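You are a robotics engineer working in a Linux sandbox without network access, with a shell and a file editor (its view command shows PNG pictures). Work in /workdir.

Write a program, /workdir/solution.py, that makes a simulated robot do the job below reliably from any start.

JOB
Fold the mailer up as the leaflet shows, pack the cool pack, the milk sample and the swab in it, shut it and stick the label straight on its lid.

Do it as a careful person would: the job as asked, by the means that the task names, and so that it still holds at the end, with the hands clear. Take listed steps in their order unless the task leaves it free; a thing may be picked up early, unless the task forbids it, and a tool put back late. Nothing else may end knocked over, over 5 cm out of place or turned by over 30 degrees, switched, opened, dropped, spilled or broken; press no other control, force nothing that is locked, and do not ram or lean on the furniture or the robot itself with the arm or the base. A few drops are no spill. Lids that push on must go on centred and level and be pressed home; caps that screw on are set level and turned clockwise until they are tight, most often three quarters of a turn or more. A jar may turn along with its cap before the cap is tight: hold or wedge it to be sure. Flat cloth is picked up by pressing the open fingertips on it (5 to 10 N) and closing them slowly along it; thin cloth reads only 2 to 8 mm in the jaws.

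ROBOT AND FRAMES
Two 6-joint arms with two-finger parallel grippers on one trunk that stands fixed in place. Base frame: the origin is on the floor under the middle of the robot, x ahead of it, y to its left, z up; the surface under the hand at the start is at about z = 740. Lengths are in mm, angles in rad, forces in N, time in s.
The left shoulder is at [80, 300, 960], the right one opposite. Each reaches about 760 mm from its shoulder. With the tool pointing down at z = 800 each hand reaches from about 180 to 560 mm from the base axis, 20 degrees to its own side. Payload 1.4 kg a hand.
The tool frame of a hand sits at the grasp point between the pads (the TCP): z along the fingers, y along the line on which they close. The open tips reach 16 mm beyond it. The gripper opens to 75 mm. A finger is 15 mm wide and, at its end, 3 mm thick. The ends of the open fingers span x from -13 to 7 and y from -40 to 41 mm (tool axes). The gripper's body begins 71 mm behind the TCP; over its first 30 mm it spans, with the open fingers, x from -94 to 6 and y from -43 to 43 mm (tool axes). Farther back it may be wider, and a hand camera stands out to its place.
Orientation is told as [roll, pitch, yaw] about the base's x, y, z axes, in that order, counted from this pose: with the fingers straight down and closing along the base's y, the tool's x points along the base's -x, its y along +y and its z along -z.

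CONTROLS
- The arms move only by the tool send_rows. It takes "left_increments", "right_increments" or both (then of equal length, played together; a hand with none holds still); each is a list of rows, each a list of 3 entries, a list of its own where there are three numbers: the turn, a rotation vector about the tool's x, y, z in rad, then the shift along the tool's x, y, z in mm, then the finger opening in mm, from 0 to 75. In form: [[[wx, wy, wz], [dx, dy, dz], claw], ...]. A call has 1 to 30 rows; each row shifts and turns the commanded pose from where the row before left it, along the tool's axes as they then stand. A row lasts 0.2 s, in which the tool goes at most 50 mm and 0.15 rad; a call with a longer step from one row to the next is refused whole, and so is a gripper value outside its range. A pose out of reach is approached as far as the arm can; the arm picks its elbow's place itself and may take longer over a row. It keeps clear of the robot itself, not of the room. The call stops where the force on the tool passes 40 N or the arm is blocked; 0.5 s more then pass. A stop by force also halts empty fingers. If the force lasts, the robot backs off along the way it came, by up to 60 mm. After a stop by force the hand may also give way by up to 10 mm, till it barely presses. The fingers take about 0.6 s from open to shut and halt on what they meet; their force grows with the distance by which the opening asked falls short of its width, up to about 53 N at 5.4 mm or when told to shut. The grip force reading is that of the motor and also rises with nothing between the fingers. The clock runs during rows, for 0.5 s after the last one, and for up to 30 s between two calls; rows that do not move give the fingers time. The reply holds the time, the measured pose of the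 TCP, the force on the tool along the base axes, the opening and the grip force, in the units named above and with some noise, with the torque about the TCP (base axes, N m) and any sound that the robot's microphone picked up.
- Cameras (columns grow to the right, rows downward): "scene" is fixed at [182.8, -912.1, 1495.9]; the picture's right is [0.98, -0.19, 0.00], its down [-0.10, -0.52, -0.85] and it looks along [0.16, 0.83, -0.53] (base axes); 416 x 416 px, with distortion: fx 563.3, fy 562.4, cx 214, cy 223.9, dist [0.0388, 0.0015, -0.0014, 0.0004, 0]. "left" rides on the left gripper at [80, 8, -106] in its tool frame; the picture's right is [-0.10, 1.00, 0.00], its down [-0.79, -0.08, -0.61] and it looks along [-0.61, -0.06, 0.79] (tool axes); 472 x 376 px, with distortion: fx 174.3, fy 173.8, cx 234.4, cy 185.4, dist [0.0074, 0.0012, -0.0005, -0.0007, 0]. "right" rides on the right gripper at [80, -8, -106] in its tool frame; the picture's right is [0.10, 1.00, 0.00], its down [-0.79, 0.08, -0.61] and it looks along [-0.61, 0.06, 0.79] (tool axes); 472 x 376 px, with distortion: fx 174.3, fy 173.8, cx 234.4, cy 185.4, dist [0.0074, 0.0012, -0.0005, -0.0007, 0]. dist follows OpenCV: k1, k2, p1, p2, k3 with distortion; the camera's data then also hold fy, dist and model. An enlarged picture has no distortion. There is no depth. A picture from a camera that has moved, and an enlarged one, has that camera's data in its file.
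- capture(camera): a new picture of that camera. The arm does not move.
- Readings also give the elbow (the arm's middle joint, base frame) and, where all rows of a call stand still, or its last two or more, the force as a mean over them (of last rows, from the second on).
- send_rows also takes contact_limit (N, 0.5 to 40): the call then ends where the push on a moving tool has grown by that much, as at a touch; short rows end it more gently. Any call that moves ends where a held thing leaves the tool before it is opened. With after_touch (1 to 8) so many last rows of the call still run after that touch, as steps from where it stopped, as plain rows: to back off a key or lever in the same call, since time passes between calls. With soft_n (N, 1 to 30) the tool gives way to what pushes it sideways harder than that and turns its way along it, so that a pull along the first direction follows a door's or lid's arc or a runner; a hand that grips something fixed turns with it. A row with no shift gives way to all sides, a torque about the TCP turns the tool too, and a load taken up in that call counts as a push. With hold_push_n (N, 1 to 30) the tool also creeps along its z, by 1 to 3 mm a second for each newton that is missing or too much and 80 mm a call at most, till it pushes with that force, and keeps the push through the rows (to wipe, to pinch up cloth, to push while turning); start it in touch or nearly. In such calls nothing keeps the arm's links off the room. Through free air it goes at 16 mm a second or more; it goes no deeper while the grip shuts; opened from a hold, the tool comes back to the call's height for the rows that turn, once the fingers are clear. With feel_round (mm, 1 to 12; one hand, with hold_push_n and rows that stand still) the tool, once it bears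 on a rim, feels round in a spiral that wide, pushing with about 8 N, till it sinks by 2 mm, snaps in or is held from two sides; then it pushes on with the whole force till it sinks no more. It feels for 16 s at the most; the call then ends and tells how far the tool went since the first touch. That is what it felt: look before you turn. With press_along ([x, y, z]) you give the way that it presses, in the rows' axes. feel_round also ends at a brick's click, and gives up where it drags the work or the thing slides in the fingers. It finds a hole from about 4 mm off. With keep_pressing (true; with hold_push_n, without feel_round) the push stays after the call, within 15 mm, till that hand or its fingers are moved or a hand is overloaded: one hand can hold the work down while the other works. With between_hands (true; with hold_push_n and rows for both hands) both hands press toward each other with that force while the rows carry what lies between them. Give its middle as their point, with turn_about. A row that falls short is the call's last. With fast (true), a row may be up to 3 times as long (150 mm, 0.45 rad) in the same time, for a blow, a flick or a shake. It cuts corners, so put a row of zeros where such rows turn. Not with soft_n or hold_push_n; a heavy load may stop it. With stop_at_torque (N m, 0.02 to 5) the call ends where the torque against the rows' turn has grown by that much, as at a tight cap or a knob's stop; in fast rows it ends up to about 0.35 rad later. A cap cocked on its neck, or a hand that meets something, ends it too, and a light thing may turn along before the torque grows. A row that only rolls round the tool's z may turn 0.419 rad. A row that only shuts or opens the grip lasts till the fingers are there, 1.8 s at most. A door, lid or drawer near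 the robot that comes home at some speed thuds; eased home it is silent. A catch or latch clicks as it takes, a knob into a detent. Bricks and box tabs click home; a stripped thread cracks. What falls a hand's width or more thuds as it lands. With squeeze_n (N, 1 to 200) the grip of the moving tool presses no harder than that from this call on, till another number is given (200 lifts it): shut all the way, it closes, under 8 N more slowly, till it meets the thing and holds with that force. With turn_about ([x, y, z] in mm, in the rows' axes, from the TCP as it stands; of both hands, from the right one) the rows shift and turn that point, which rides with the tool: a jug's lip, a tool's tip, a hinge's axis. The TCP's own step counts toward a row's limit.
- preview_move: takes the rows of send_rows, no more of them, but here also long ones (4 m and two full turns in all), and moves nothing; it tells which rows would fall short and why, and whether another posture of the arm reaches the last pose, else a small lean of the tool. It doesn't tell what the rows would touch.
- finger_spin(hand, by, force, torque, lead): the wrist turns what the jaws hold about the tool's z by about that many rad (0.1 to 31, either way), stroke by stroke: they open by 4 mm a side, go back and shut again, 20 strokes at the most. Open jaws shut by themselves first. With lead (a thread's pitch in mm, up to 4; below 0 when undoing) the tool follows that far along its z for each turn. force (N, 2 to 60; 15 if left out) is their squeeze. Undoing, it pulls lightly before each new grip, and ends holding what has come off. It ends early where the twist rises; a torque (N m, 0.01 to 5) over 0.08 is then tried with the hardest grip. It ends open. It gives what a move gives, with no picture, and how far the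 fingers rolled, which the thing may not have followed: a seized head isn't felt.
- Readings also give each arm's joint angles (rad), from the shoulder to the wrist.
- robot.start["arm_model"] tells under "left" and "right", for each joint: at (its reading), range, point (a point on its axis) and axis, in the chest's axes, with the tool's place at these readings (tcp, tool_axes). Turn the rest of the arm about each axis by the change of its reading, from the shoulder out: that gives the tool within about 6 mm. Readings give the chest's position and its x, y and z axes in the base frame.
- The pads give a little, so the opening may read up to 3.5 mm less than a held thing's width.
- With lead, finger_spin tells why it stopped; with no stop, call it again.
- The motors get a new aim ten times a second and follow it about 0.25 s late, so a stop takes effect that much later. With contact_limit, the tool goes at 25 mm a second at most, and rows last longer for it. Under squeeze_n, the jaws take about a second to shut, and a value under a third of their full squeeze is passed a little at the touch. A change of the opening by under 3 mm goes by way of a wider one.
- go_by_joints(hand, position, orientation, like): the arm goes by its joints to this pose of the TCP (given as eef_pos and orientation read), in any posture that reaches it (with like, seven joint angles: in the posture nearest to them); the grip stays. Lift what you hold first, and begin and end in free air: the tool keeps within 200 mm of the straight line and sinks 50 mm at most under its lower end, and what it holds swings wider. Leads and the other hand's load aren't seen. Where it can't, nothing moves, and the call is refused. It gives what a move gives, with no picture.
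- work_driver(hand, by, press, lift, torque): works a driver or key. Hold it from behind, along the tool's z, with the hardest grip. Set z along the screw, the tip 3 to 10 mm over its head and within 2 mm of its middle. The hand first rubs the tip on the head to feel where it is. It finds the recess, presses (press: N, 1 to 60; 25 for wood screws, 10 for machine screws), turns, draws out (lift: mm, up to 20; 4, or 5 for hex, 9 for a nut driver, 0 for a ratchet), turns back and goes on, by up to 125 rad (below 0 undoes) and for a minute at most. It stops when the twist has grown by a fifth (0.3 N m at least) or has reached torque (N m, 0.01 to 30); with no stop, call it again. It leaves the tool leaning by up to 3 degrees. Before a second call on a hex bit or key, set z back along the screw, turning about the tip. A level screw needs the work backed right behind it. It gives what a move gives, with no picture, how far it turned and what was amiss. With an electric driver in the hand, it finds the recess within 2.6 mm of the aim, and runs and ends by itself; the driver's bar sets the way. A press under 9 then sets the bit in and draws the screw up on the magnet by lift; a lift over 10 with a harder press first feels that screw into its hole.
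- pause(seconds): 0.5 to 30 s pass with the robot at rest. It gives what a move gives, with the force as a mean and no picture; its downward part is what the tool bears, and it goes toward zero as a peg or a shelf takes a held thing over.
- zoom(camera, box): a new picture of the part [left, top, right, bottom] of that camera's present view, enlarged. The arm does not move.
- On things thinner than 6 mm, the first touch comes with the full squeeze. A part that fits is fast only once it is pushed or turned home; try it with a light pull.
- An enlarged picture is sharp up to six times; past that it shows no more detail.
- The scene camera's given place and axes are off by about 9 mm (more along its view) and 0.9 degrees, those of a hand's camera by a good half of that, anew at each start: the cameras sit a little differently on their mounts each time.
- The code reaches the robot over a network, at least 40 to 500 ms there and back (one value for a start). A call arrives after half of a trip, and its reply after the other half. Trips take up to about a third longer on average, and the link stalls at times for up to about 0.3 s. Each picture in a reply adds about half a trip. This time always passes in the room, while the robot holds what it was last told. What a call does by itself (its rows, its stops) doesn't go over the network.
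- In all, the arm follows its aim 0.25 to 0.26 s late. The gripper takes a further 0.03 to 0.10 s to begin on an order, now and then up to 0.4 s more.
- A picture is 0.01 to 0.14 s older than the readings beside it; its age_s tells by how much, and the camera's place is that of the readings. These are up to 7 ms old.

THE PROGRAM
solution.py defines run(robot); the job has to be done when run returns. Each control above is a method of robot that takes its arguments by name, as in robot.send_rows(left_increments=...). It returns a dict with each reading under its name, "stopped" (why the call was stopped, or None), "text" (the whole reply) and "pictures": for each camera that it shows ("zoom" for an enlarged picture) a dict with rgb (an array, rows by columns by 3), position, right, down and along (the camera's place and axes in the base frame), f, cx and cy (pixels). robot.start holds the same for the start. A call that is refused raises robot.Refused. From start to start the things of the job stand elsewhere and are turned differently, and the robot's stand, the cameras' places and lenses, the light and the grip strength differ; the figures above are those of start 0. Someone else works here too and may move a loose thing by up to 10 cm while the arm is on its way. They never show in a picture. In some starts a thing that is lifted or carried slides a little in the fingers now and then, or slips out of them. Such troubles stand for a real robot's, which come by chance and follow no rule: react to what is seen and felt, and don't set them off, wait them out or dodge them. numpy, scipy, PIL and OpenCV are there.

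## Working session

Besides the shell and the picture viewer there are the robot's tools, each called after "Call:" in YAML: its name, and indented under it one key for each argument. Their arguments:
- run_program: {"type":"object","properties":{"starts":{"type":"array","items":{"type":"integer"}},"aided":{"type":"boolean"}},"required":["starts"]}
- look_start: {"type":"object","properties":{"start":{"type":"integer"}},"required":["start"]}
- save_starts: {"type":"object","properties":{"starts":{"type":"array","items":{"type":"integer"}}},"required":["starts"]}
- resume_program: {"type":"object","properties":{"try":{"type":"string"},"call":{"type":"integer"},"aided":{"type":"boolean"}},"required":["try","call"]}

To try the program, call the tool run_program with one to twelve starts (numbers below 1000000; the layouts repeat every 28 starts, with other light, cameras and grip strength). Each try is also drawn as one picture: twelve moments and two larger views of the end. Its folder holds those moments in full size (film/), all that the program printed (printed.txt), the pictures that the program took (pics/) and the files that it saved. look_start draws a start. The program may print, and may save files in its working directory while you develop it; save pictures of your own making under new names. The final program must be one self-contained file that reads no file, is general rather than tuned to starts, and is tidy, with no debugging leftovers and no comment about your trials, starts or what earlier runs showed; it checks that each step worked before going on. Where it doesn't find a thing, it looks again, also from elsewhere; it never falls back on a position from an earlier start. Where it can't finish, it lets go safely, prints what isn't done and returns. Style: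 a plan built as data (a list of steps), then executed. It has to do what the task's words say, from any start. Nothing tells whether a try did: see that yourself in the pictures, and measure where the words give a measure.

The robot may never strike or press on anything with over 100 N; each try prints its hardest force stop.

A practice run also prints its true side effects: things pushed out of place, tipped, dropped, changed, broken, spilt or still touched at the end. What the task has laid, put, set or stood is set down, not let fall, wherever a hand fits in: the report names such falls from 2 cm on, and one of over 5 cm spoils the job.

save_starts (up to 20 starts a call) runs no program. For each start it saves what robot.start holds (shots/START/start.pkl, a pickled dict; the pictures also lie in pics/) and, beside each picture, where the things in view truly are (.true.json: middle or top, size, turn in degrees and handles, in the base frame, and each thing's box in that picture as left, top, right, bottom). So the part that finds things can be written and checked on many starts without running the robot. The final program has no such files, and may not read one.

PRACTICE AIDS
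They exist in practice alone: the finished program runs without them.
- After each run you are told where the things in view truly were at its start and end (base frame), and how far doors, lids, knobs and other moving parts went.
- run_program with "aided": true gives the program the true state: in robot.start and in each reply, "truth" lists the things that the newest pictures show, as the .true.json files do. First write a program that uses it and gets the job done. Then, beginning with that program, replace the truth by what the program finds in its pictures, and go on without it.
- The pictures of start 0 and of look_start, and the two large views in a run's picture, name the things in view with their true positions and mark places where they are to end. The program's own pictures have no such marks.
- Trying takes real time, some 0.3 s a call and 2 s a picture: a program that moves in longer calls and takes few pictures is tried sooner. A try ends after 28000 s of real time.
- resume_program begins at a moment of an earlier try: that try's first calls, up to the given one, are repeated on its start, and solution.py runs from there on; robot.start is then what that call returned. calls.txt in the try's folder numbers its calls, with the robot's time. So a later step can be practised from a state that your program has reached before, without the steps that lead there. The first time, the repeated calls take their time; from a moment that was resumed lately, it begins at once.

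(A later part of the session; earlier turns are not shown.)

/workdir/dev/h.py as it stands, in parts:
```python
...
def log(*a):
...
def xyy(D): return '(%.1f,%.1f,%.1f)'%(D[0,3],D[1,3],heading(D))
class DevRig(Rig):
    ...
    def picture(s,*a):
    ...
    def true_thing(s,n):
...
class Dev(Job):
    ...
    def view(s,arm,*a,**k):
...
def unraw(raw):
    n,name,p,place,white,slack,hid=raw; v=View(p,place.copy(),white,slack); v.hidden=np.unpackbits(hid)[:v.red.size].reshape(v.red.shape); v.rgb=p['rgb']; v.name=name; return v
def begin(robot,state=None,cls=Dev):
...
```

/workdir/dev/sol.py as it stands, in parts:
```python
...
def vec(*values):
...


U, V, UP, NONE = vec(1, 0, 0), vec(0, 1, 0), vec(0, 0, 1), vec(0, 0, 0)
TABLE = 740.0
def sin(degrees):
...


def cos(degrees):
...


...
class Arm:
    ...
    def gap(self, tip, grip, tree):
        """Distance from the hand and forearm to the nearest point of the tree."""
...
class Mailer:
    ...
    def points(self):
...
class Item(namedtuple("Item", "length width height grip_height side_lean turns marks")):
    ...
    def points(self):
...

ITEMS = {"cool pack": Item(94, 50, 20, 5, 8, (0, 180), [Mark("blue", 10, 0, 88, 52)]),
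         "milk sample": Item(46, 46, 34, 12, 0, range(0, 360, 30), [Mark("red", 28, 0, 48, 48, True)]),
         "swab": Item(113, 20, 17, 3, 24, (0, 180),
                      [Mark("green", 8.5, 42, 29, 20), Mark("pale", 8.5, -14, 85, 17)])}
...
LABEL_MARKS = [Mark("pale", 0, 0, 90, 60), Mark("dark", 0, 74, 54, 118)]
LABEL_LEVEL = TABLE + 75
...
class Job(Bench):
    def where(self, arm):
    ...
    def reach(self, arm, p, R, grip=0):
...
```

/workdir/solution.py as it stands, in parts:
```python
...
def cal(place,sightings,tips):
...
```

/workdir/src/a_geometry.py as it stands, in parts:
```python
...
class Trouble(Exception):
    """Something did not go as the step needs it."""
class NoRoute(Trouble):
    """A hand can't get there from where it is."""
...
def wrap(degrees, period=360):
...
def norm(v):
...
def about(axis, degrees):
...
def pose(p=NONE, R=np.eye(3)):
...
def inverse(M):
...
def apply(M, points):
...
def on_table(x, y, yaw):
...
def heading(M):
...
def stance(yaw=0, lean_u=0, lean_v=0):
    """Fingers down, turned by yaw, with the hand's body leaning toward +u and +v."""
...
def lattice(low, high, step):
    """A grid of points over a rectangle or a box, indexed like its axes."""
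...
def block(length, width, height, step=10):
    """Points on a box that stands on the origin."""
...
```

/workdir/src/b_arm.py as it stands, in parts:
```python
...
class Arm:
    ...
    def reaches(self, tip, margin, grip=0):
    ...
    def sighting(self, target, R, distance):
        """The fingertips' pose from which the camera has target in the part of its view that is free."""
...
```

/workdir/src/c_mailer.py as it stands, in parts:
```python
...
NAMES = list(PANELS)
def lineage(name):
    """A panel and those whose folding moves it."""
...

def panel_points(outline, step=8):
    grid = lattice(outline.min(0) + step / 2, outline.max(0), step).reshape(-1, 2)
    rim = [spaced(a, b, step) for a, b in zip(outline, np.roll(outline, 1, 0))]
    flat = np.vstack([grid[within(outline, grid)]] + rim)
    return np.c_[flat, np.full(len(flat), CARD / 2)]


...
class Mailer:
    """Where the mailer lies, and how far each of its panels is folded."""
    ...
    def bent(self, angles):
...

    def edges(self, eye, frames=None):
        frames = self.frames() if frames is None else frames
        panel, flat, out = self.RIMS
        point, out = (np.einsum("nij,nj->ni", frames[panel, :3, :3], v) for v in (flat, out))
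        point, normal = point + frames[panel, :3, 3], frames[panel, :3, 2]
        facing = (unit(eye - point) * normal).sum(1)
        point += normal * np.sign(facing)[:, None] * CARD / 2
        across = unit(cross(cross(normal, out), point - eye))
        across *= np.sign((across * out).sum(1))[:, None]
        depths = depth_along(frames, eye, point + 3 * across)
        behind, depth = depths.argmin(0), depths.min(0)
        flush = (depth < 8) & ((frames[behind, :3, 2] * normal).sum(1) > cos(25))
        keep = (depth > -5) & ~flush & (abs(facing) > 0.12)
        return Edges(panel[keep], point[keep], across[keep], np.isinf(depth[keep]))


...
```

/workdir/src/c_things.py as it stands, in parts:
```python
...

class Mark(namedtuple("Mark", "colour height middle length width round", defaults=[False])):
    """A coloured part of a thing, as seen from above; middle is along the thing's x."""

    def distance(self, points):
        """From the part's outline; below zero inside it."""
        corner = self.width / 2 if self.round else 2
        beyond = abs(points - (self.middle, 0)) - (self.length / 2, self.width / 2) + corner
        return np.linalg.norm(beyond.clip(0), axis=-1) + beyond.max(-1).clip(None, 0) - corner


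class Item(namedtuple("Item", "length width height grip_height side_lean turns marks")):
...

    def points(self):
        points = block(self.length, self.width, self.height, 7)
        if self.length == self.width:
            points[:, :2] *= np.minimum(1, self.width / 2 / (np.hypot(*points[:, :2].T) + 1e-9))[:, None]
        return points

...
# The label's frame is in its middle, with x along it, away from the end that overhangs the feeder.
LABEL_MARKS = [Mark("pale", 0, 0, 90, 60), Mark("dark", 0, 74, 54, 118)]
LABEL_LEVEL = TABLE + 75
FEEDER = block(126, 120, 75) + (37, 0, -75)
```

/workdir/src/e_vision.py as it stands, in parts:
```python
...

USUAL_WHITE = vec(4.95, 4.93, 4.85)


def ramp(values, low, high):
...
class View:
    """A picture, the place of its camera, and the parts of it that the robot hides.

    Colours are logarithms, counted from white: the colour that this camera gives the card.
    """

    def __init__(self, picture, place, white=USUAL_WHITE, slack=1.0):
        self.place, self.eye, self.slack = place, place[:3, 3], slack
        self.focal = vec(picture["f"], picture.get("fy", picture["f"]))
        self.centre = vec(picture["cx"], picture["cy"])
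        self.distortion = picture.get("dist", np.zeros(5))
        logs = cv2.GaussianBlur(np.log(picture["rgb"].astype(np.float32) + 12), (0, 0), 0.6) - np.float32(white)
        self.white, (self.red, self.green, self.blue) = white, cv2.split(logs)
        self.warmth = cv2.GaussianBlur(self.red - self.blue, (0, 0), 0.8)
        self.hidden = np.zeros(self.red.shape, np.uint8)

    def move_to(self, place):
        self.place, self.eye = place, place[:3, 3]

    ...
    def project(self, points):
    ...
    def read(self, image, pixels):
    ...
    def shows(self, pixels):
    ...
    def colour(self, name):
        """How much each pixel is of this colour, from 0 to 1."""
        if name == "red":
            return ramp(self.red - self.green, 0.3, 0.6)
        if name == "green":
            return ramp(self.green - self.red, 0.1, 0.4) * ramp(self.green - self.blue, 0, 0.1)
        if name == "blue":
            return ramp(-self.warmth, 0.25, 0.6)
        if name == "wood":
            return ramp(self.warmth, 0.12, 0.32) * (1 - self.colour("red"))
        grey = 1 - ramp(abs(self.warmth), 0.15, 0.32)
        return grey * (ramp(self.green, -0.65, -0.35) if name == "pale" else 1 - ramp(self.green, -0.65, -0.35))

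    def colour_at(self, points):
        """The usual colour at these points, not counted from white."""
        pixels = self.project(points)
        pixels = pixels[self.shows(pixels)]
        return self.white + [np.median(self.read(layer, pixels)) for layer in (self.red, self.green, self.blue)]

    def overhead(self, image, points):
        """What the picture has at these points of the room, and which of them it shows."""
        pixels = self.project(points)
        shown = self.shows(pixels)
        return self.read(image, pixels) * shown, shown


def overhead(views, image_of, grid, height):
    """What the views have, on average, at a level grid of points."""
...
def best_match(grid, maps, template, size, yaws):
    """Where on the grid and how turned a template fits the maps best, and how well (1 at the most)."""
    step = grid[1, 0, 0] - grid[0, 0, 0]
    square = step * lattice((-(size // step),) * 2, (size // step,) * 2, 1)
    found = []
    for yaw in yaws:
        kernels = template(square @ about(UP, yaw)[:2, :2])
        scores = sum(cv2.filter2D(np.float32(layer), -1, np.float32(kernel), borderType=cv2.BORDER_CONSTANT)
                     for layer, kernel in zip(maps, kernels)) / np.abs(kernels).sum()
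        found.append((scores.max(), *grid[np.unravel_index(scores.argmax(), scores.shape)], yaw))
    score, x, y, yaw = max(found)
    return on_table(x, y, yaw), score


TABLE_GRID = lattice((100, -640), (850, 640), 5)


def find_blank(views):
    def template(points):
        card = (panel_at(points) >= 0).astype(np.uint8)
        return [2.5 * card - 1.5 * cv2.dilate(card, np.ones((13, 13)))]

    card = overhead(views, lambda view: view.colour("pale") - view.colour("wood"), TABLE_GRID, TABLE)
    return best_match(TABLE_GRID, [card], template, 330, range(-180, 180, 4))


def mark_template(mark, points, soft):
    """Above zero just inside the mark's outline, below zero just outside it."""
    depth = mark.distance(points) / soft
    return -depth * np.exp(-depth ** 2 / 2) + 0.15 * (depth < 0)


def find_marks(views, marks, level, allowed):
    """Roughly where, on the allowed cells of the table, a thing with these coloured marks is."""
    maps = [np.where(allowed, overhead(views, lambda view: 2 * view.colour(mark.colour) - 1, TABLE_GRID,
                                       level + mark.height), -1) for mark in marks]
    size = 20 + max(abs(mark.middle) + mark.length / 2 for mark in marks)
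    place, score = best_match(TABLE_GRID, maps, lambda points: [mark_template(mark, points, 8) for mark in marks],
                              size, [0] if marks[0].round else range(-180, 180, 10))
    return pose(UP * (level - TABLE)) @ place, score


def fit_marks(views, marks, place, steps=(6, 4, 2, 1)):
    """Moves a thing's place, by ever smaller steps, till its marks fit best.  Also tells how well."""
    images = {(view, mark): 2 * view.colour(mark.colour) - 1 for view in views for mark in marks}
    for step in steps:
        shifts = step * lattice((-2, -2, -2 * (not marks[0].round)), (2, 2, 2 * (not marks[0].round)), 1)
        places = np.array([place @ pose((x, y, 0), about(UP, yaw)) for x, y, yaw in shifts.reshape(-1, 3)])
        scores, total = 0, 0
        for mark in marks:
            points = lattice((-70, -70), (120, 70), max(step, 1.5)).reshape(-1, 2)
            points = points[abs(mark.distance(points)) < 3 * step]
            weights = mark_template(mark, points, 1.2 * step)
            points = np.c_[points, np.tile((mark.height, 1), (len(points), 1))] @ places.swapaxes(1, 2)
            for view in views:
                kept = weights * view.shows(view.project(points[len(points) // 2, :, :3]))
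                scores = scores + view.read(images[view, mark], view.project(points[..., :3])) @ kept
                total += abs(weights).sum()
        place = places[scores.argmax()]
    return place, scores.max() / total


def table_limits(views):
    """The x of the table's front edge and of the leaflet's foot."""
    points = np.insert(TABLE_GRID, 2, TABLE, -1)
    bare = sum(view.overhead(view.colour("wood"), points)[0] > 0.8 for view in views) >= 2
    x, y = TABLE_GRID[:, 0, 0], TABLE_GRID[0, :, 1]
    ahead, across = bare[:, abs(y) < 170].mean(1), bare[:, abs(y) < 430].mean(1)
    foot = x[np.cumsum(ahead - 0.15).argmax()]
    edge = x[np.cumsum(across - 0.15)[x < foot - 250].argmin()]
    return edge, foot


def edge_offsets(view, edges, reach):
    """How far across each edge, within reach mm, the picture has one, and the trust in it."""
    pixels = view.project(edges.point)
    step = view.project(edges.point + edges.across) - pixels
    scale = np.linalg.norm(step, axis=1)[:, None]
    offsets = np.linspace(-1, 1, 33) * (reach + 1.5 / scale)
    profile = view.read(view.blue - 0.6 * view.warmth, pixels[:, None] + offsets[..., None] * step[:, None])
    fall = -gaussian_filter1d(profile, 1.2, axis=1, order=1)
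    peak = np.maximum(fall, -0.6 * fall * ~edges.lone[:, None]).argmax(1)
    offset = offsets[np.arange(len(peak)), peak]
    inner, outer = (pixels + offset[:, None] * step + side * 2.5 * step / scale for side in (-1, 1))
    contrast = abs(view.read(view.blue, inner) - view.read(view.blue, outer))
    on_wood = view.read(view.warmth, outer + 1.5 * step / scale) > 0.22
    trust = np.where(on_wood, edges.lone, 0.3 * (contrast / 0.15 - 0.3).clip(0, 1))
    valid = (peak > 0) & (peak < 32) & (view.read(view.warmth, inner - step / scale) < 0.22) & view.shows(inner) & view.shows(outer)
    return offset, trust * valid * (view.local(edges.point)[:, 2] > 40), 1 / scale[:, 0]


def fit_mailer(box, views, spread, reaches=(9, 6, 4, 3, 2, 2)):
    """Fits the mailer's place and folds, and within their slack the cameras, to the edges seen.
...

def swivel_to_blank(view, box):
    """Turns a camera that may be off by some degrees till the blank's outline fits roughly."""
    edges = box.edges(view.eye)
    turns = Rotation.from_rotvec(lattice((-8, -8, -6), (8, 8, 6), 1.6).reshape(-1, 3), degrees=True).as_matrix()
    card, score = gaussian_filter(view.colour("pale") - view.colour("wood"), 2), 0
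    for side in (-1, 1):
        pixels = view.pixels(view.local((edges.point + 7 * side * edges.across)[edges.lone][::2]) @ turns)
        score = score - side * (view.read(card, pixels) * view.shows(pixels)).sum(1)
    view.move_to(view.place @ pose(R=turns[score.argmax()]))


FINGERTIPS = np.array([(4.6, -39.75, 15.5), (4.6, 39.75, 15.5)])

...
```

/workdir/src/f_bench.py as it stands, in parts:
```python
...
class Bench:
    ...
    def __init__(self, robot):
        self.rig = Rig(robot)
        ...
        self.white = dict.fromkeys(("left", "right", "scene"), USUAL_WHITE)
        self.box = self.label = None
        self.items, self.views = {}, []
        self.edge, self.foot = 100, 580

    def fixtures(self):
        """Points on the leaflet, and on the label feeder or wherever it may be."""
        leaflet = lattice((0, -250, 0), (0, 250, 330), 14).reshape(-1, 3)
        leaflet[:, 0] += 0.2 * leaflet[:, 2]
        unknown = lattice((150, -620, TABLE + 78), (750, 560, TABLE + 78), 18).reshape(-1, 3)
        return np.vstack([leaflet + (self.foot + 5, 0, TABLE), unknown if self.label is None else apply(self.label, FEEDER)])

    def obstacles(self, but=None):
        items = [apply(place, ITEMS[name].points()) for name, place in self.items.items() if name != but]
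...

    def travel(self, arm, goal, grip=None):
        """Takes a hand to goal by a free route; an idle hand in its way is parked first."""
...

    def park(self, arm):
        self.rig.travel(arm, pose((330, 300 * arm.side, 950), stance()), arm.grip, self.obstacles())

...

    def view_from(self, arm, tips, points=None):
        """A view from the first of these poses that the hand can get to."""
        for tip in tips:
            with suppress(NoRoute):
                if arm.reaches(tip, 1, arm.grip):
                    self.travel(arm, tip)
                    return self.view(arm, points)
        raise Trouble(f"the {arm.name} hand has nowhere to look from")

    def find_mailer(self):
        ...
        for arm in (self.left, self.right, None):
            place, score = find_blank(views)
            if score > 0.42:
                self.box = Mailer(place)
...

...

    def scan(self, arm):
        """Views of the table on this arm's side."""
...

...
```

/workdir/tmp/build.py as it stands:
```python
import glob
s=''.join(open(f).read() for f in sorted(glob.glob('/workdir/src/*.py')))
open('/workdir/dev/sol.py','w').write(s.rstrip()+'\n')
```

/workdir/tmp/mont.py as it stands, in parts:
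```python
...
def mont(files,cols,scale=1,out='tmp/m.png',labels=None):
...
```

View /workdir/tmp/m1.png

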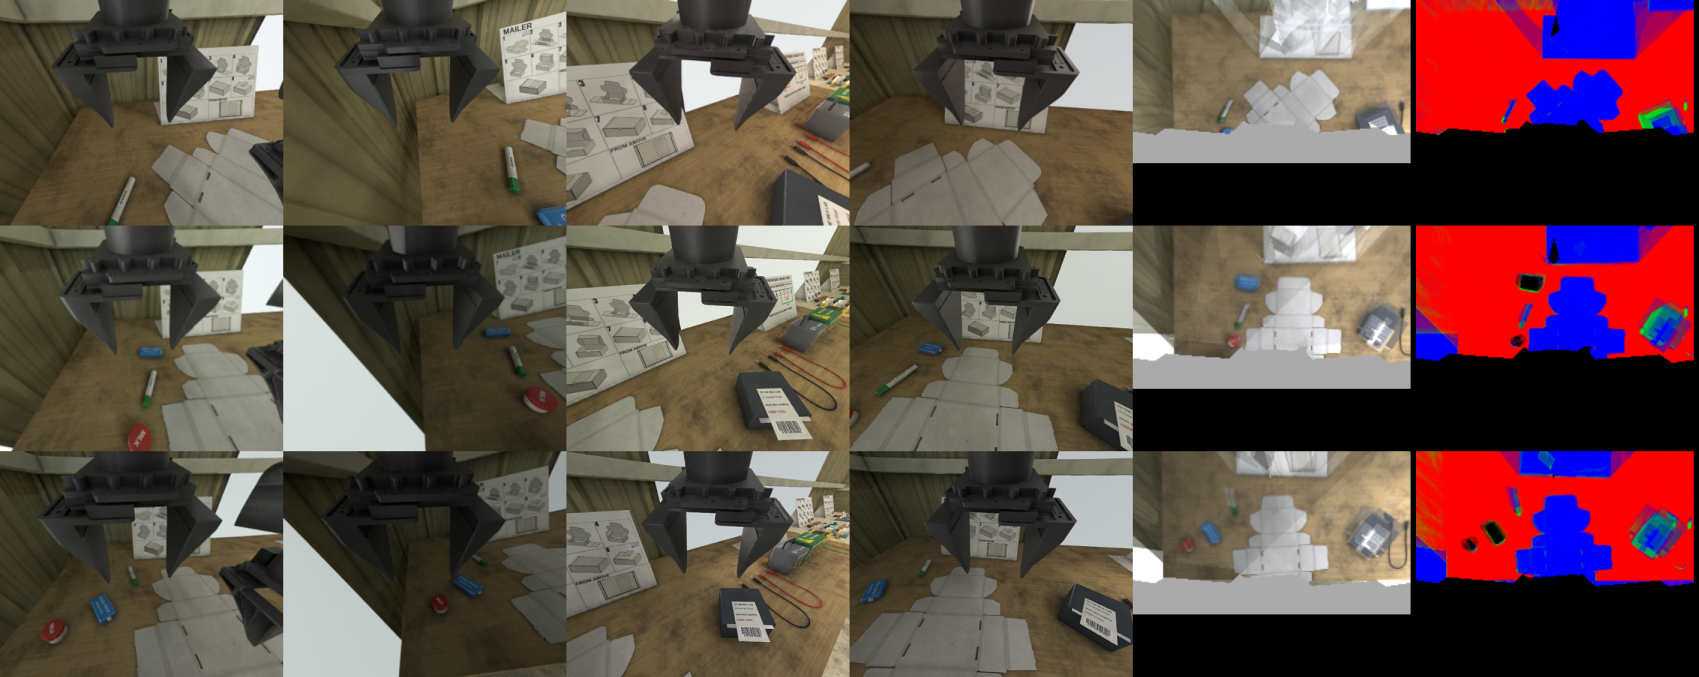

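```bash
cd /workdir && python - <<'E'
s=open('src/e_vision.py').read()
s=s.replace('''USUAL_WHITE = vec(4.95, 4.93, 4.85)
''','''USUAL_TINT = vec(0.02, 0, -0.08)
TABLE_GRID = lattice((60, -640), (900, 640), 5)
MID_TABLE = lattice((250, -440, TABLE), (600, 440, TABLE), 10).reshape(-1, 3)
''').replace('''TABLE_GRID = lattice((100, -640), (850, 640), 5)


def find_blank''','def find_blank')
a=s.index('    Colours are logarithms'); b=s.index('    def move_to')
s=s[:a]+'''    Colours are logarithms, counted from the tint that this camera gives the card, and
    from the brightness that this picture gives the table.
    """

    def __init__(self, picture, place, tint=USUAL_TINT, slack=1.0):
        self.place, self.eye, self.tint, self.slack = place, place[:3, 3], tint, slack
        self.focal = vec(picture["f"], picture.get("fy", picture["f"]))
        self.centre = vec(picture["cx"], picture["cy"])
        self.distortion = picture.get("dist", np.zeros(5))
        logs = cv2.GaussianBlur(np.log(picture["rgb"].astype(np.float32) + 8), (0, 0), 0.6) - np.float32(tint)
        self.warmth = cv2.GaussianBlur(logs[..., 0] - logs[..., 2], (0, 0), 0.8)
        self.hidden = np.zeros(self.warmth.shape, np.uint8)
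        wood = self.overhead(self.warmth, MID_TABLE)[0] > 0.25
        table = self.read(logs[..., 1], self.project(MID_TABLE[wood])) if wood.sum() > 9 else logs[..., 1] - 0.3
        self.red, self.green, self.blue = cv2.split(logs - np.median(table))

'''+s[b:]
s=s.replace('''        return grey * (ramp(self.green, -0.65, -0.35) if name == "pale" else 1 - ramp(self.green, -0.65, -0.35))''','''        return grey * (ramp(self.green, -0.15, 0.1) if name == "pale" else ramp(-self.green, -0.1, 0.15))''')
a=s.index('    def colour_at'); b=s.index('    def overhead(self')
s=s[:a]+'''    def tint_at(self, points):
        pixels = self.project(points)
        pixels = pixels[self.shows(pixels)]
        return self.tint + [np.median(self.read(layer - self.green, pixels)) for layer in (self.red, self.green, self.blue)]

'''+s[b:]
s=s.replace('''        kernels = template(square @ about(UP, yaw)[:2, :2])
        scores = sum(cv2.filter2D(np.float32(layer), -1, np.float32(kernel), borderType=cv2.BORDER_CONSTANT)
                     for layer, kernel in zip(maps, kernels)) / np.abs(kernels).sum()
''','''        scores = np.min([cv2.filter2D(np.float32(layer), -1, np.float32(kernel / abs(kernel).sum()))
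                         for layer, kernel in zip(maps, template(square @ about(UP, yaw)[:2, :2]))], 0)
''')
a=s.index('def table_limits'); b=s.index('def edge_offsets')
s=s[:a]+'''def find_leaflet(views):
    """The middle of the leaflet's foot."""
    def template(points):
        ahead, aside = np.moveaxis(points, -1, 0)
        return [((abs(aside) < 215) & (0 < ahead) & (ahead < 40)) * 2.0 - ((abs(aside) < 250) & (abs(ahead) < 40))]

    pale = overhead(views, lambda view: 1 - 2 * view.colour("wood"), TABLE_GRID, TABLE)
    return best_match(TABLE_GRID, [pale * (TABLE_GRID[..., 0] > 530)], template, 260, range(-6, 7, 2))[0]


def find_table_edge(views):
    """The x at which the table's wood begins."""
    def like_table(view):
        return view.colour("wood") * (1 - ramp(abs(view.green), 0.25, 0.5))

    rows = overhead(views, like_table, TABLE_GRID[:70, 40:-40], TABLE).mean(1)
    return TABLE_GRID[gaussian_filter1d(rows, 1.5, order=1).argmax(), 0, 0]


'''+s[b:]
open('src/e_vision.py','w').write(s)
s=open('src/f_bench.py').read()
s=s.replace('self.white','self.tint').replace('USUAL_WHITE','USUAL_TINT').replace('colour_at','tint_at')
open('src/f_bench.py','w').write(s)
s=open('dev/h.py').read()
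s=s.replace('v.white','v.tint').replace('v=View(p,place.copy(),white,slack)','v=View(p,place.copy(),white-white[1],slack)')
open('dev/h.py','w').write(s)
E
python tmp/build.py; cat > tmp/t4.py <<'E'
import sys; sys.path[:0]=['/workdir/dev','/workdir/tmp']
from h import *
from mont import mont
ims=[]
for d in sorted(glob.glob('runs/055*')):
    D=[pickle.load(open(f,'rb')) for f in sorted(glob.glob(f'{d}/scan*.pkl'))]; Vs=[unraw(r) for x in D for r in x['views']]
    j=pickle.load(open(glob.glob(d+'/state*')[0],'rb')); Cs=[unraw(r) for r in pickle.load(open(glob.glob(d+'/calv*')[0],'rb'))['views']]
    for v,(a,q,cam) in zip(Cs,pickle.load(open(d+'/cal.pkl','rb'))[1]): v.move_to(j.box.place@cam)
    t=time.time(); L=find_leaflet(Vs+Cs[::3]); e=find_table_edge(Cs); o=[]; al=(TABLE_GRID[...,0]<L[0,3])&(abs(TABLE_GRID[...,1])<590)
    for n,m,lev in [(n,i.marks,TABLE) for n,i in ITEMS.items()]+[('label',LABEL_MARKS,LABEL_LEVEL)]:
        P,sc=find_marks(Vs+Cs[::4],m,lev,al); T=j.rig.true_thing(n); P2,s2=fit_marks(Vs,m,P); o.append(f'{n[:4]} {sc:.2f}'+xyy(inverse(T)@P)+f'{s2:.2f}'+xyy(inverse(T)@P2))
    print(d[-7:],xyy(inverse(j.rig.gauge)@L),e,*o,round(time.time()-t,1),np.percentile([np.median(v.read(v.green,v.project(j.box.points()))) for v in Cs],[0,50,100]).round(2).tolist())
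    for X in (Vs,Cs): ims.append(np.dstack([overhead(X,lambda v:v.colour(c),TABLE_GRID,TABLE)*255 for c in('pale','dark','wood')]).clip(0,255).astype('u1')[::-1,::-1])
mont(ims,6,1,'tmp/m1.png')
E
python tmp/t4.py
```

```text
start18 (692.0,15.8,-0.1) 195.0 cool 0.76(-3.1,0.0,179.9)0.20(-7.0,4.0,-179.1) milk 0.68(-0.4,-5.5,-23.1)0.10(0.1,0.8,-23.1) swab 0.72(5.9,0.9,-3.1)0.14(7.9,2.0,-3.1) labe 0.36(-300.7,-133.3,170.9)-0.00(-268.4,-116.7,144.9) 2.4 [0.18, 0.42, 0.51]
_start2 (584.8,-164.0,-1.3) 125.0 cool 0.56(-2.7,1.0,179.7)0.03(-2.0,-4.0,-177.3) milk 0.70(3.6,3.6,145.7)0.00(39.7,10.5,145.7) swab 0.67(1.7,-2.8,-1.3)0.21(3.7,-1.8,-0.3) labe 0.53(1.4,6.4,-13.3)0.09(-3.3,-7.2,1.7) 2.1 [0.22, 0.4, 0.63]
start20 (682.1,-176.0,2.6) 200.0 cool 0.75(-4.4,1.5,-179.4)0.21(-4.3,6.5,178.6) milk 0.65(-0.1,-0.7,-134.4)0.17(-1.5,-0.7,-134.4) swab 0.63(-278.0,39.6,-66.4)0.02(-280.1,14.2,-76.4) labe 0.40(1.4,2.9,2.6)0.18(3.4,-0.2,-0.4) 2.0 [0.24, 0.44, 0.58]
start22 (736.8,-45.4,-1.9) 255.0 cool 0.75(-10.7,-3.1,-171.9)0.26(-6.5,1.0,-178.9) milk 0.67(-5.5,-3.0,151.1)0.22(-2.7,0.0,151.1) swab 0.66(-10.5,-3.4,-1.9)0.23(-4.8,0.9,-0.9) labe 0.42(1.5,-8.5,6.1)0.17(1.3,-0.6,0.1) 2.5 [0.16, 0.38, 0.59]
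start25 (729.0,-9.1,-3.2) 265.0 cool 0.71(-4.9,-0.8,0.8)0.18(-10.0,4.1,-0.2) milk 0.66(2.0,-2.0,167.8)0.23(-1.6,-4.3,167.8) swab 0.73(14.2,4.3,-4.2)0.19(1.3,3.5,0.8) labe 0.56(0.2,6.5,-3.2)0.15(0.9,0.6,0.8) 2.7 [0.29, 0.37, 0.44]
_start9 (787.3,-62.8,-0.4) 300.0 cool 0.75(-2.1,-0.7,-179.4)0.22(-6.1,-2.7,178.6) milk 0.67(1.3,-0.7,-18.4)0.23(-0.3,0.9,-18.4) swab 0.63(88.9,86.0,173.6)0.05(79.9,94.9,169.6) labe 0.57(0.7,-3.1,2.6)0.15(2.7,-3.0,1.6) 2.7 [0.17, 0.39, 0.51]
```

View /workdir/tmp/m1.png

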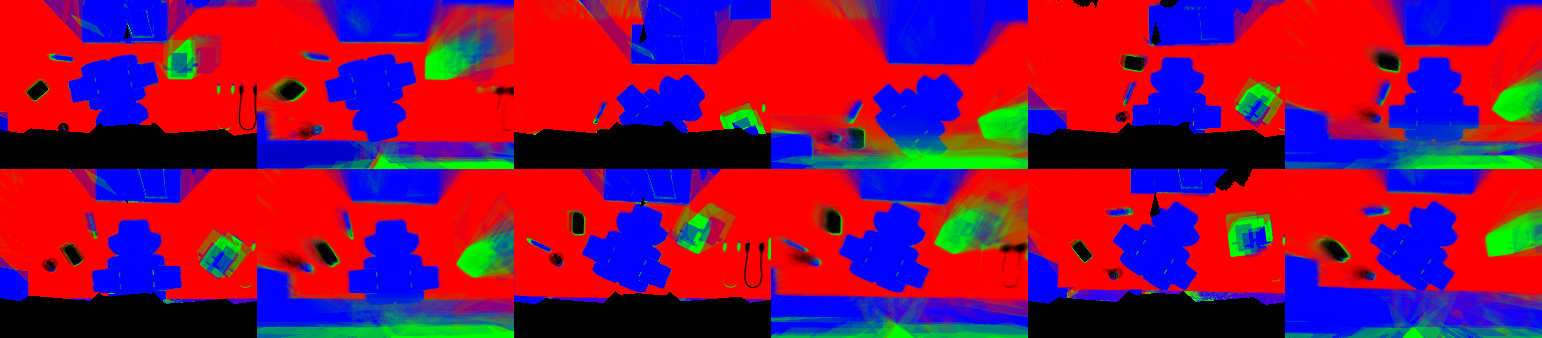

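```bash
cd /workdir && python - <<'E'
s=open('src/e_vision.py').read()
s=s.replace("np.float32(kernel / abs(kernel).sum())","np.float32(kernel / kernel.clip(0).sum())")
s=s.replace('''    card = overhead(views, lambda view: view.colour("pale") - view.colour("wood"), TABLE_GRID, TABLE)
''','''    card = overhead(views, lambda view: (view.colour("pale") - view.colour("wood")) / 2, TABLE_GRID, TABLE)
''')
a=s.index('def mark_template'); b=s.index('def find_leaflet')
s=s[:a]+'''def mark_template(mark, points, soft):
    """Above zero just inside the mark's outline, below zero just outside it."""
    depth = mark.distance(points) / soft
    return -depth * np.exp(-depth ** 2 / 2) if mark.outlined else 1.0 * (depth < 0)


def find_marks(views, marks, level, allowed):
    """Roughly where, on the allowed cells of the table, a thing with these coloured marks is."""
    maps = [allowed * overhead(views, lambda view: view.colour(mark.colour), TABLE_GRID, level + mark.height)
            for mark in marks]
    size = 20 + max(abs(mark.middle) + mark.length / 2 for mark in marks)
    place, score = best_match(TABLE_GRID, maps, lambda points: [mark_template(mark, points, 8) for mark in marks],
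                              size, [0] if marks[0].round else range(-180, 180, 10))
    return pose(UP * (level - TABLE)) @ place, score


def fit_marks(views, marks, place, steps=(6, 4, 2, 1)):
    """Moves a thing's place, by ever smaller steps, till its marks fit best.  Also tells how well."""
    images = {(view, mark): view.colour(mark.colour) for view in views for mark in marks}

    def scores(mark, places, step):
        points = lattice((-70, -70), (120, 70), max(step, 1.5)).reshape(-1, 2)
        points = points[abs(mark.distance(points)) < 3 * step]
        weights = mark_template(mark, points, 1.2 * step)
        points = (np.c_[points, np.tile((mark.height, 1), (len(points), 1))] @ places.swapaxes(1, 2))[..., :3]
        kept = [weights * view.shows(view.project(points[len(points) // 2])) for view in views]
        fit = sum(view.read(images[view, mark], view.project(points)) @ own for view, own in zip(views, kept))
        return fit / max(np.clip(kept, 0, None).sum(), weights.clip(0).sum() / 2)

    for step in steps:
        turns = 0 if marks[0].round else 2
        shifts = step * lattice((-2, -2, -turns), (2, 2, turns), 1).reshape(-1, 3)
        places = np.array([place @ pose((x, y, 0), about(UP, yaw)) for x, y, yaw in shifts])
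        place = places[sum(scores(mark, places, step) for mark in marks if mark.outlined).argmax()]
    return place, min(scores(mark, place[None], 4)[0] for mark in marks)


'''+s[b:]
s=s.replace('''    pale = overhead(views, lambda view: 1 - 2 * view.colour("wood"), TABLE_GRID, TABLE)''','''    pale = overhead(views, lambda view: 0.5 - view.colour("wood"), TABLE_GRID, TABLE)''')
a=s.index('def swivel_to_blank')
s=s[:a]+'''def agreement(box, views, panels=NAMES):
    """How many points on the edges of these panels the views bear out, and how many they should."""
    frames, found, expected = box.frames(), 0, 0
    for view in views:
        edges = box.edges(view.eye, frames, panels)
        offset, trust, _ = edge_offsets(view, edges, 5)
        found += trust @ np.exp(-(offset / 2.5) ** 2 / 2)
        expected += view.shows(view.project(edges.point)) @ np.where(edges.lone, 1, 0.15)
    return found, expected


def outline_fit(view, edges, motions, soft):
    """How well the mailer's outline fits a view after each of these motions of the mailer."""
    card, score = gaussian_filter(view.colour("pale") - view.colour("wood"), 2), 0
    for side in (-1, 1):
        points = (edges.point + soft * side * edges.across)[edges.lone][::2]
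        pixels = view.project(points @ motions[:, :3, :3].swapaxes(1, 2) + motions[:, None, :3, 3])
        score = score - side * (view.read(card, pixels) * view.shows(pixels)).sum(1)
    return score


def seek_mailer(box, views, far, step):
    """Where within far mm the mailer's outline fits best."""
    shifts = lattice((-far, -far, -far / 4), (far, far, far / 4), 1)[::step, ::step, ::step // 2].reshape(-1, 3)
    places = np.tile(box.place, (len(shifts), 1, 1))
    places[:, :2, 3] += shifts[:, :2]
    places[:, :3, :3] = Rotation.from_rotvec(shifts[:, 2:] * UP, degrees=True).as_matrix() @ box.place[:3, :3]
    scores = sum(outline_fit(view, box.edges(view.eye), places @ inverse(box.place), step) for view in views)
    return Mailer(places[scores.argmax()], box.angles)


def swivel_to_blank(view, box):
    """Turns a camera that may be off by some degrees till the blank's outline fits roughly."""
    turns = np.tile(np.eye(4), (1089, 1, 1))
    turns[:, :3, :3] = Rotation.from_rotvec(1.6 * lattice((-5, -5, -4), (5, 5, 4), 1).reshape(-1, 3), degrees=True).as_matrix()
    scores = outline_fit(view, box.edges(view.eye), view.place @ turns @ inverse(view.place), 7)
    view.move_to(view.place @ inverse(turns[scores.argmax()]))


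'''+s[s.index('FINGERTIPS = '):]
open('src/e_vision.py','w').write(s)

s=open('src/c_mailer.py').read()
s=s.replace('''    def edges(self, eye, frames=None):
        frames = self.frames() if frames is None else frames
        panel, flat, out = self.RIMS
''','''    def edges(self, eye, frames=None, panels=NAMES):
        frames = self.frames() if frames is None else frames
        chosen = np.isin(self.RIMS[0], [NAMES.index(name) for name in panels])
        panel, flat, out = (column[chosen] for column in self.RIMS)
''').replace('''def panel_points(''','''def offspring(name):
    """A panel and those that its folding moves."""
    return [other for other in NAMES if name in lineage(other)]


def strip(s):
    """The three panels that are rolled into the double wall on side s."""
    return [("outer", s), ("top", s), ("inner", s)]


def panel_points(''').replace('''    def points(self):
        return np.vstack([apply(frame, points) for frame, points in zip(self.frames(), self.POINTS.values())])
''','''    def points(self, panels=NAMES):
        return np.vstack([apply(frame, self.POINTS[name]) for frame, name in zip(self.frames(), NAMES) if name in panels])

    def footprint(self, height):
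        """Points of the mailer, in its own frame, that are lower than height."""
        points = apply(inverse(self.place), self.points()[::3])
        return points[points[:, 2] < height]
''')
open('src/c_mailer.py','w').write(s)

s=open('src/c_things.py').read()
s=s.replace('"colour height middle length width round", defaults=[False]','"colour height middle length width round outlined", defaults=[False, True]')
s=s.replace('Mark("dark", 0, 74, 54, 118)','Mark("dark", 0, 74, 40, 100, outlined=False)')
s+='''LEAFLET = lattice((0, -220, 0), (0, 220, 330), 14).reshape(-1, 3) @ about(V, 12).T
'''
open('src/c_things.py','w').write(s)

s=open('src/f_bench.py').read()
s=s.replace('''        self.box = self.label = None
        self.items, self.views = {}, []
        self.edge, self.foot = 100, 580
''','''        self.box = self.label = self.leaflet = self.edge = None
        self.items, self.views, self.unsure = {}, [], {}
''')
a=s.index('    def fixtures'); b=s.index('    def obstacles')
s=s[:a]+'''    def fixtures(self):
        """Points on the leaflet and on the label feeder, or wherever they may be."""
        if self.label is None:
            low = lattice((150, -620, TABLE + 78), (750, 560, TABLE + 78), 18).reshape(-1, 3)
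            return np.vstack([low] + [apply(on_table(585, y, 0), LEAFLET) for y in (-300, 100)])
        return np.vstack([apply(self.leaflet, LEAFLET), apply(self.label, FEEDER)])

'''+s[b:]
s=s.replace('if score > 0.42:','if score > 0.3:')
a=s.index('    def scan(')
s=s[:a]+'''    def scan(self, arm, attempt=0):
        """Views of the table on this arm's side; from other places at each attempt."""
        s, shift = arm.side, 35 * vec(sin(120 * attempt), cos(120 * attempt) - 1)
        return [self.view_from(arm, [pose((*(vec(x, y) + shift) * (1, s), z), stance(yaw * s, lean)) for z in (975, 950, 925)])
                for x, y, yaw, lean in ((400, 200, -80, -5), (370, 420, -85, 0), (450, 290, 0, -12))]

    def search(self, views, marks, level):
        """Roughly where a thing with these marks stands, anywhere before the leaflet."""
        ahead, aside, _ = np.moveaxis(apply(inverse(self.leaflet), np.insert(TABLE_GRID, 2, TABLE, -1)), -1, 0)
        allowed = (TABLE_GRID[..., 0] > self.edge - 30) & ((ahead < 0) | (abs(aside) > 260))
        return find_marks(views, marks, level, allowed)

    def survey_table(self):
        """Finds the table's edge, the leaflet, the label and the things to pack."""
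        views = self.scan(self.left) + self.scan(self.right)
        self.leaflet, self.edge = find_leaflet(views + self.views[::3]), find_table_edge(views + self.views[::3])
        self.label = self.inspect(self.right, "label", self.search(views, LABEL_MARKS, LABEL_LEVEL)[0])
        for name, item in ITEMS.items():
            place, score = self.search(views, item.marks, TABLE)
            self.items[name] = place if score > 0.35 else self.inspect(self.left, name, place)

    def inspect(self, arm, name, place):
        """The exact place of the label or an item, seen from close by; if it has gone, it is sought."""
        marks, level = (ITEMS[name].marks, TABLE) if name in ITEMS else (LABEL_MARKS, LABEL_LEVEL)
        for attempt in range(4):
            if attempt:
                place = self.search(self.scan(arm, attempt - 1), marks, level)[0]
            bearing = heading(pose(R=about(UP, np.degrees(np.arctan2(place[1, 3] - 300 * arm.side, place[0, 3] - 60)))))
            tips = [arm.sighting(place[:3, 3], about(UP, bearing) @ stance(yaw * arm.side, lean, 0), far)
                    for lean in (8, -5, -18, -30) for yaw in (0, -80) for far in (240, 290)]
            with suppress(NoRoute):
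                view = self.view_from(arm, tips, apply(place, block(190, 190, 30, 60)))
                place, score = fit_marks([view], marks, place)
                if score > 0.45:
                    return place
        raise Trouble(f"the {name} isn't to be seen")

    def box_views(self):
        """Views of the mailer from the hands that are free, each from its own side."""
        free = [arm for arm in self.arm.values() if not arm.engaged]
        middle = pose(self.box.place[:3, 3], about(UP, np.clip(wrap(heading(self.box.place)), -15, 15)))
        for arm in free:
            s = arm.side
            self.go_to_any(arm, [middle @ pose((u, v * s, z), stance(0, lean, 15 * s)) for z in (150, 185)
                                 for u, lean in ((0, 0), (25, 6), (-40, -8), (55, 10)) for v in (185, 150, 225)])
        return [self.view(arm, self.box.points()) for arm in free]

    def look(self, far=0):
        """Brings the mailer's place and folds up to date; it may have gone as far as this, in mm."""
        for far in (far, 120):
            self.track(self.box_views(), far)
            if self.sure:
                self.unsure = {}
                return
        raise Trouble("the mailer isn't as it should be")

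    def track(self, views, far):
        box = self.box
        if far:
            box = seek_mailer(box, views, far, max(int(far / 14), 4))
        spread = np.r_[8, 8, 3, 0, [12 if name in self.unsure else 3 for name in NAMES[1:]]]
        box = Mailer(fit_mailer(box, views, spread, (12, 8, 5))[0].place, box.angles)
        for flap, shapes in self.unsure.items():
            panels = offspring(flap)
            box = max((box.bent(shape) for shape in shapes),
                      key=lambda guess: np.dot(agreement(guess, views, panels), (1, -0.25)))
        box = fit_mailer(box, views, spread, (6, 4, 3, 2, 2))[0]
        found, expected = agreement(box, views)
        self.box, self.sure = box, found > 0.4 * expected
'''
s=s.replace('''    def view_from(self, arm, tips, points=None):
        """A view from the first of these poses that the hand can get to."""
        for tip in tips:
            with suppress(NoRoute):
                if arm.reaches(tip, 1, arm.grip):
                    self.travel(arm, tip)
                    return self.view(arm, points)
        raise Trouble(f"the {arm.name} hand has nowhere to look from")
''','''    def view_from(self, arm, tips, points=None):
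        self.go_to_any(arm, tips)
        return self.view(arm, points)
''').replace('''    def park(self''','''    def go_to_any(self, arm, tips):
        """Takes a hand to the first of these poses that is free and within its reach."""
        things = cKDTree(self.obstacles())
        for tip in tips:
            with suppress(NoRoute):
                if arm.reaches(tip, 3, arm.grip) and arm.gap(tip, arm.grip, things) > 16:
                    return self.travel(arm, tip)
        raise NoRoute(f"the {arm.name} hand has nowhere to look from")

    def park(self''').replace('''bearing = heading(pose(R=about(UP, np.degrees(np.arctan2(place[1, 3] - 300 * arm.side, place[0, 3] - 60)))))''','''bearing = np.degrees(np.arctan2(place[1, 3] - 300 * arm.side, place[0, 3] - 60))''')
open('src/f_bench.py','w').write(s)
E
python tmp/build.py; sed -i 's/^    for X in (Vs,Cs).*//; s/^mont.*//; s/,np.percentile(\[np.median.*$/)/' tmp/t4.py; python tmp/t4.py
```

```text
start18 (692.0,15.8,-0.1) 195.0 cool 0.65(-6.9,3.2,179.9)0.72(-6.9,4.2,-179.1) milk 0.52(-0.4,-5.5,-23.1)0.98(0.1,0.8,-23.1) swab 0.29(5.9,0.9,-3.1)0.45(8.9,1.9,-3.1) labe 0.51(-323.3,-293.7,80.9)0.00(-306.7,-326.0,54.9) 2.2
_start2 (584.8,-164.0,-1.3) 125.0 cool 0.51(-2.7,1.0,179.7)0.50(-2.0,-4.0,-177.3) milk 0.53(3.6,3.6,145.7)0.00(39.7,10.5,145.7) swab 0.17(1.7,-2.8,-1.3)0.81(3.7,-1.8,-1.3) labe 0.58(-2.5,-2.8,-3.3)0.94(-1.8,-5.9,-1.3) 2.2
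start20 (677.0,-171.0,0.6) 200.0 cool 0.62(-4.4,1.5,-179.4)0.59(-3.3,7.4,178.6) milk 0.46(-0.1,-0.7,-134.4)0.87(-1.5,-0.7,-134.4) swab 0.00(-327.4,-134.7,-46.4)-0.00(-352.8,-130.5,-54.4) labe 0.49(4.1,-1.3,2.6)0.87(3.1,-0.3,-0.4) 2.2
start22 (731.8,-50.4,0.1) 255.0 cool 0.64(-10.7,-3.1,-171.9)0.74(-5.6,0.7,-178.9) milk 0.45(-5.5,-3.0,151.1)0.74(-2.7,0.0,151.1) swab 0.08(-4.6,0.5,-1.9)0.42(-3.6,1.5,-0.9) labe 0.58(2.6,-1.5,-3.9)0.78(1.5,-0.5,0.1) 2.1
start25 (729.0,-9.1,-3.2) 265.0 cool 0.57(-4.9,-0.8,0.8)0.63(-10.0,4.1,-0.2) milk 0.43(2.0,-2.0,167.8)0.70(-1.6,-4.3,167.8) swab 0.30(14.2,4.3,-4.2)0.70(12.2,3.9,0.8) labe 0.56(2.5,2.0,-3.2)0.73(0.4,0.1,0.8) 2.2
_start9 (787.5,-67.7,1.6) 300.0 cool 0.66(-2.1,-0.7,-179.4)0.75(-6.1,-2.7,178.6) milk 0.48(1.3,-0.7,-18.4)0.77(-0.3,0.9,-18.4) swab 0.00(-277.8,46.6,-36.4)0.00(-314.1,46.7,-62.4) labe 0.57(5.6,-3.7,2.6)0.75(1.6,-2.8,2.6) 2.2
```

```bash
cd /workdir && cat > tmp/t5.py <<'E'
import sys; sys.path[:0]=['/workdir/dev','/workdir/tmp']
from h import *
from mont import mont
np.set_printoptions(precision=2)
ims=[]
for d in sorted(glob.glob('runs/055*')):
    D=[pickle.load(open(f,'rb')) for f in sorted(glob.glob(f'{d}/scan*.pkl'))]; Vs=[unraw(r) for x in D for r in x['views']]
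    j=pickle.load(open(glob.glob(d+'/state*')[0],'rb'))
    for n in('swab','cool pack'):
        T=j.rig.true_thing(n); G=apply(T,np.insert(lattice((-75,-40),(75,40),.5),2,9,-1)); v=max(Vs,key=lambda v:v.shows(v.project(G)).mean()-norm(v.eye-T[:3,3])/2000)
        p=v.project(G); ims.append(np.dstack([v.read(v.rgb[...,c],p) for c in(2,1,0)]).swapaxes(0,1).copy())
        if n=='swab':
            q=v.project(apply(T,[(42,0,9),(-10,0,9),(0,30,0)])); print(d[-7:],'g-r',v.read(v.green-v.red,q),'g-b',v.read(v.green-v.blue,q),'g',v.read(v.green,q),'warm',v.read(v.warmth,q))
            ims.append(np.dstack([v.read(v.colour(c),p)*255 for c in('pale','green','red')]).swapaxes(0,1).astype('u1').copy())
mont(ims,6,.8,'tmp/m1.png')
E
python tmp/t5.py
```

```text
start18 g-r [ 0.49  0.03 -0.14] g-b [ 0.33 -0.02  0.29] g [ 0.08  0.51 -0.03] warm [-0.15 -0.04  0.43]
_start2 g-r [ 0.6   0.01 -0.12] g-b [ 0.4  -0.    0.29] g [0.01 0.17 0.04] warm [-0.19 -0.02  0.41]
start20 g-r [ 0.79  0.02 -0.13] g-b [ 0.53 -0.    0.28] g [0.07 0.38 0.01] warm [-0.25 -0.02  0.42]
start22 g-r [ 0.89  0.03 -0.12] g-b [0.65 0.02 0.32] g [-0.13  0.41  0.03] warm [-0.25 -0.01  0.44]
start25 g-r [ 0.14  0.01 -0.12] g-b [0.13 0.   0.3 ] g [ 0.11  0.21 -0.14] warm [-0.01 -0.    0.42]
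_start9 g-r [ 0.79  0.03 -0.15] g-b [ 0.52 -0.01  0.33] g [ 0.02  0.5  -0.14] warm [-0.27 -0.04  0.46]
```

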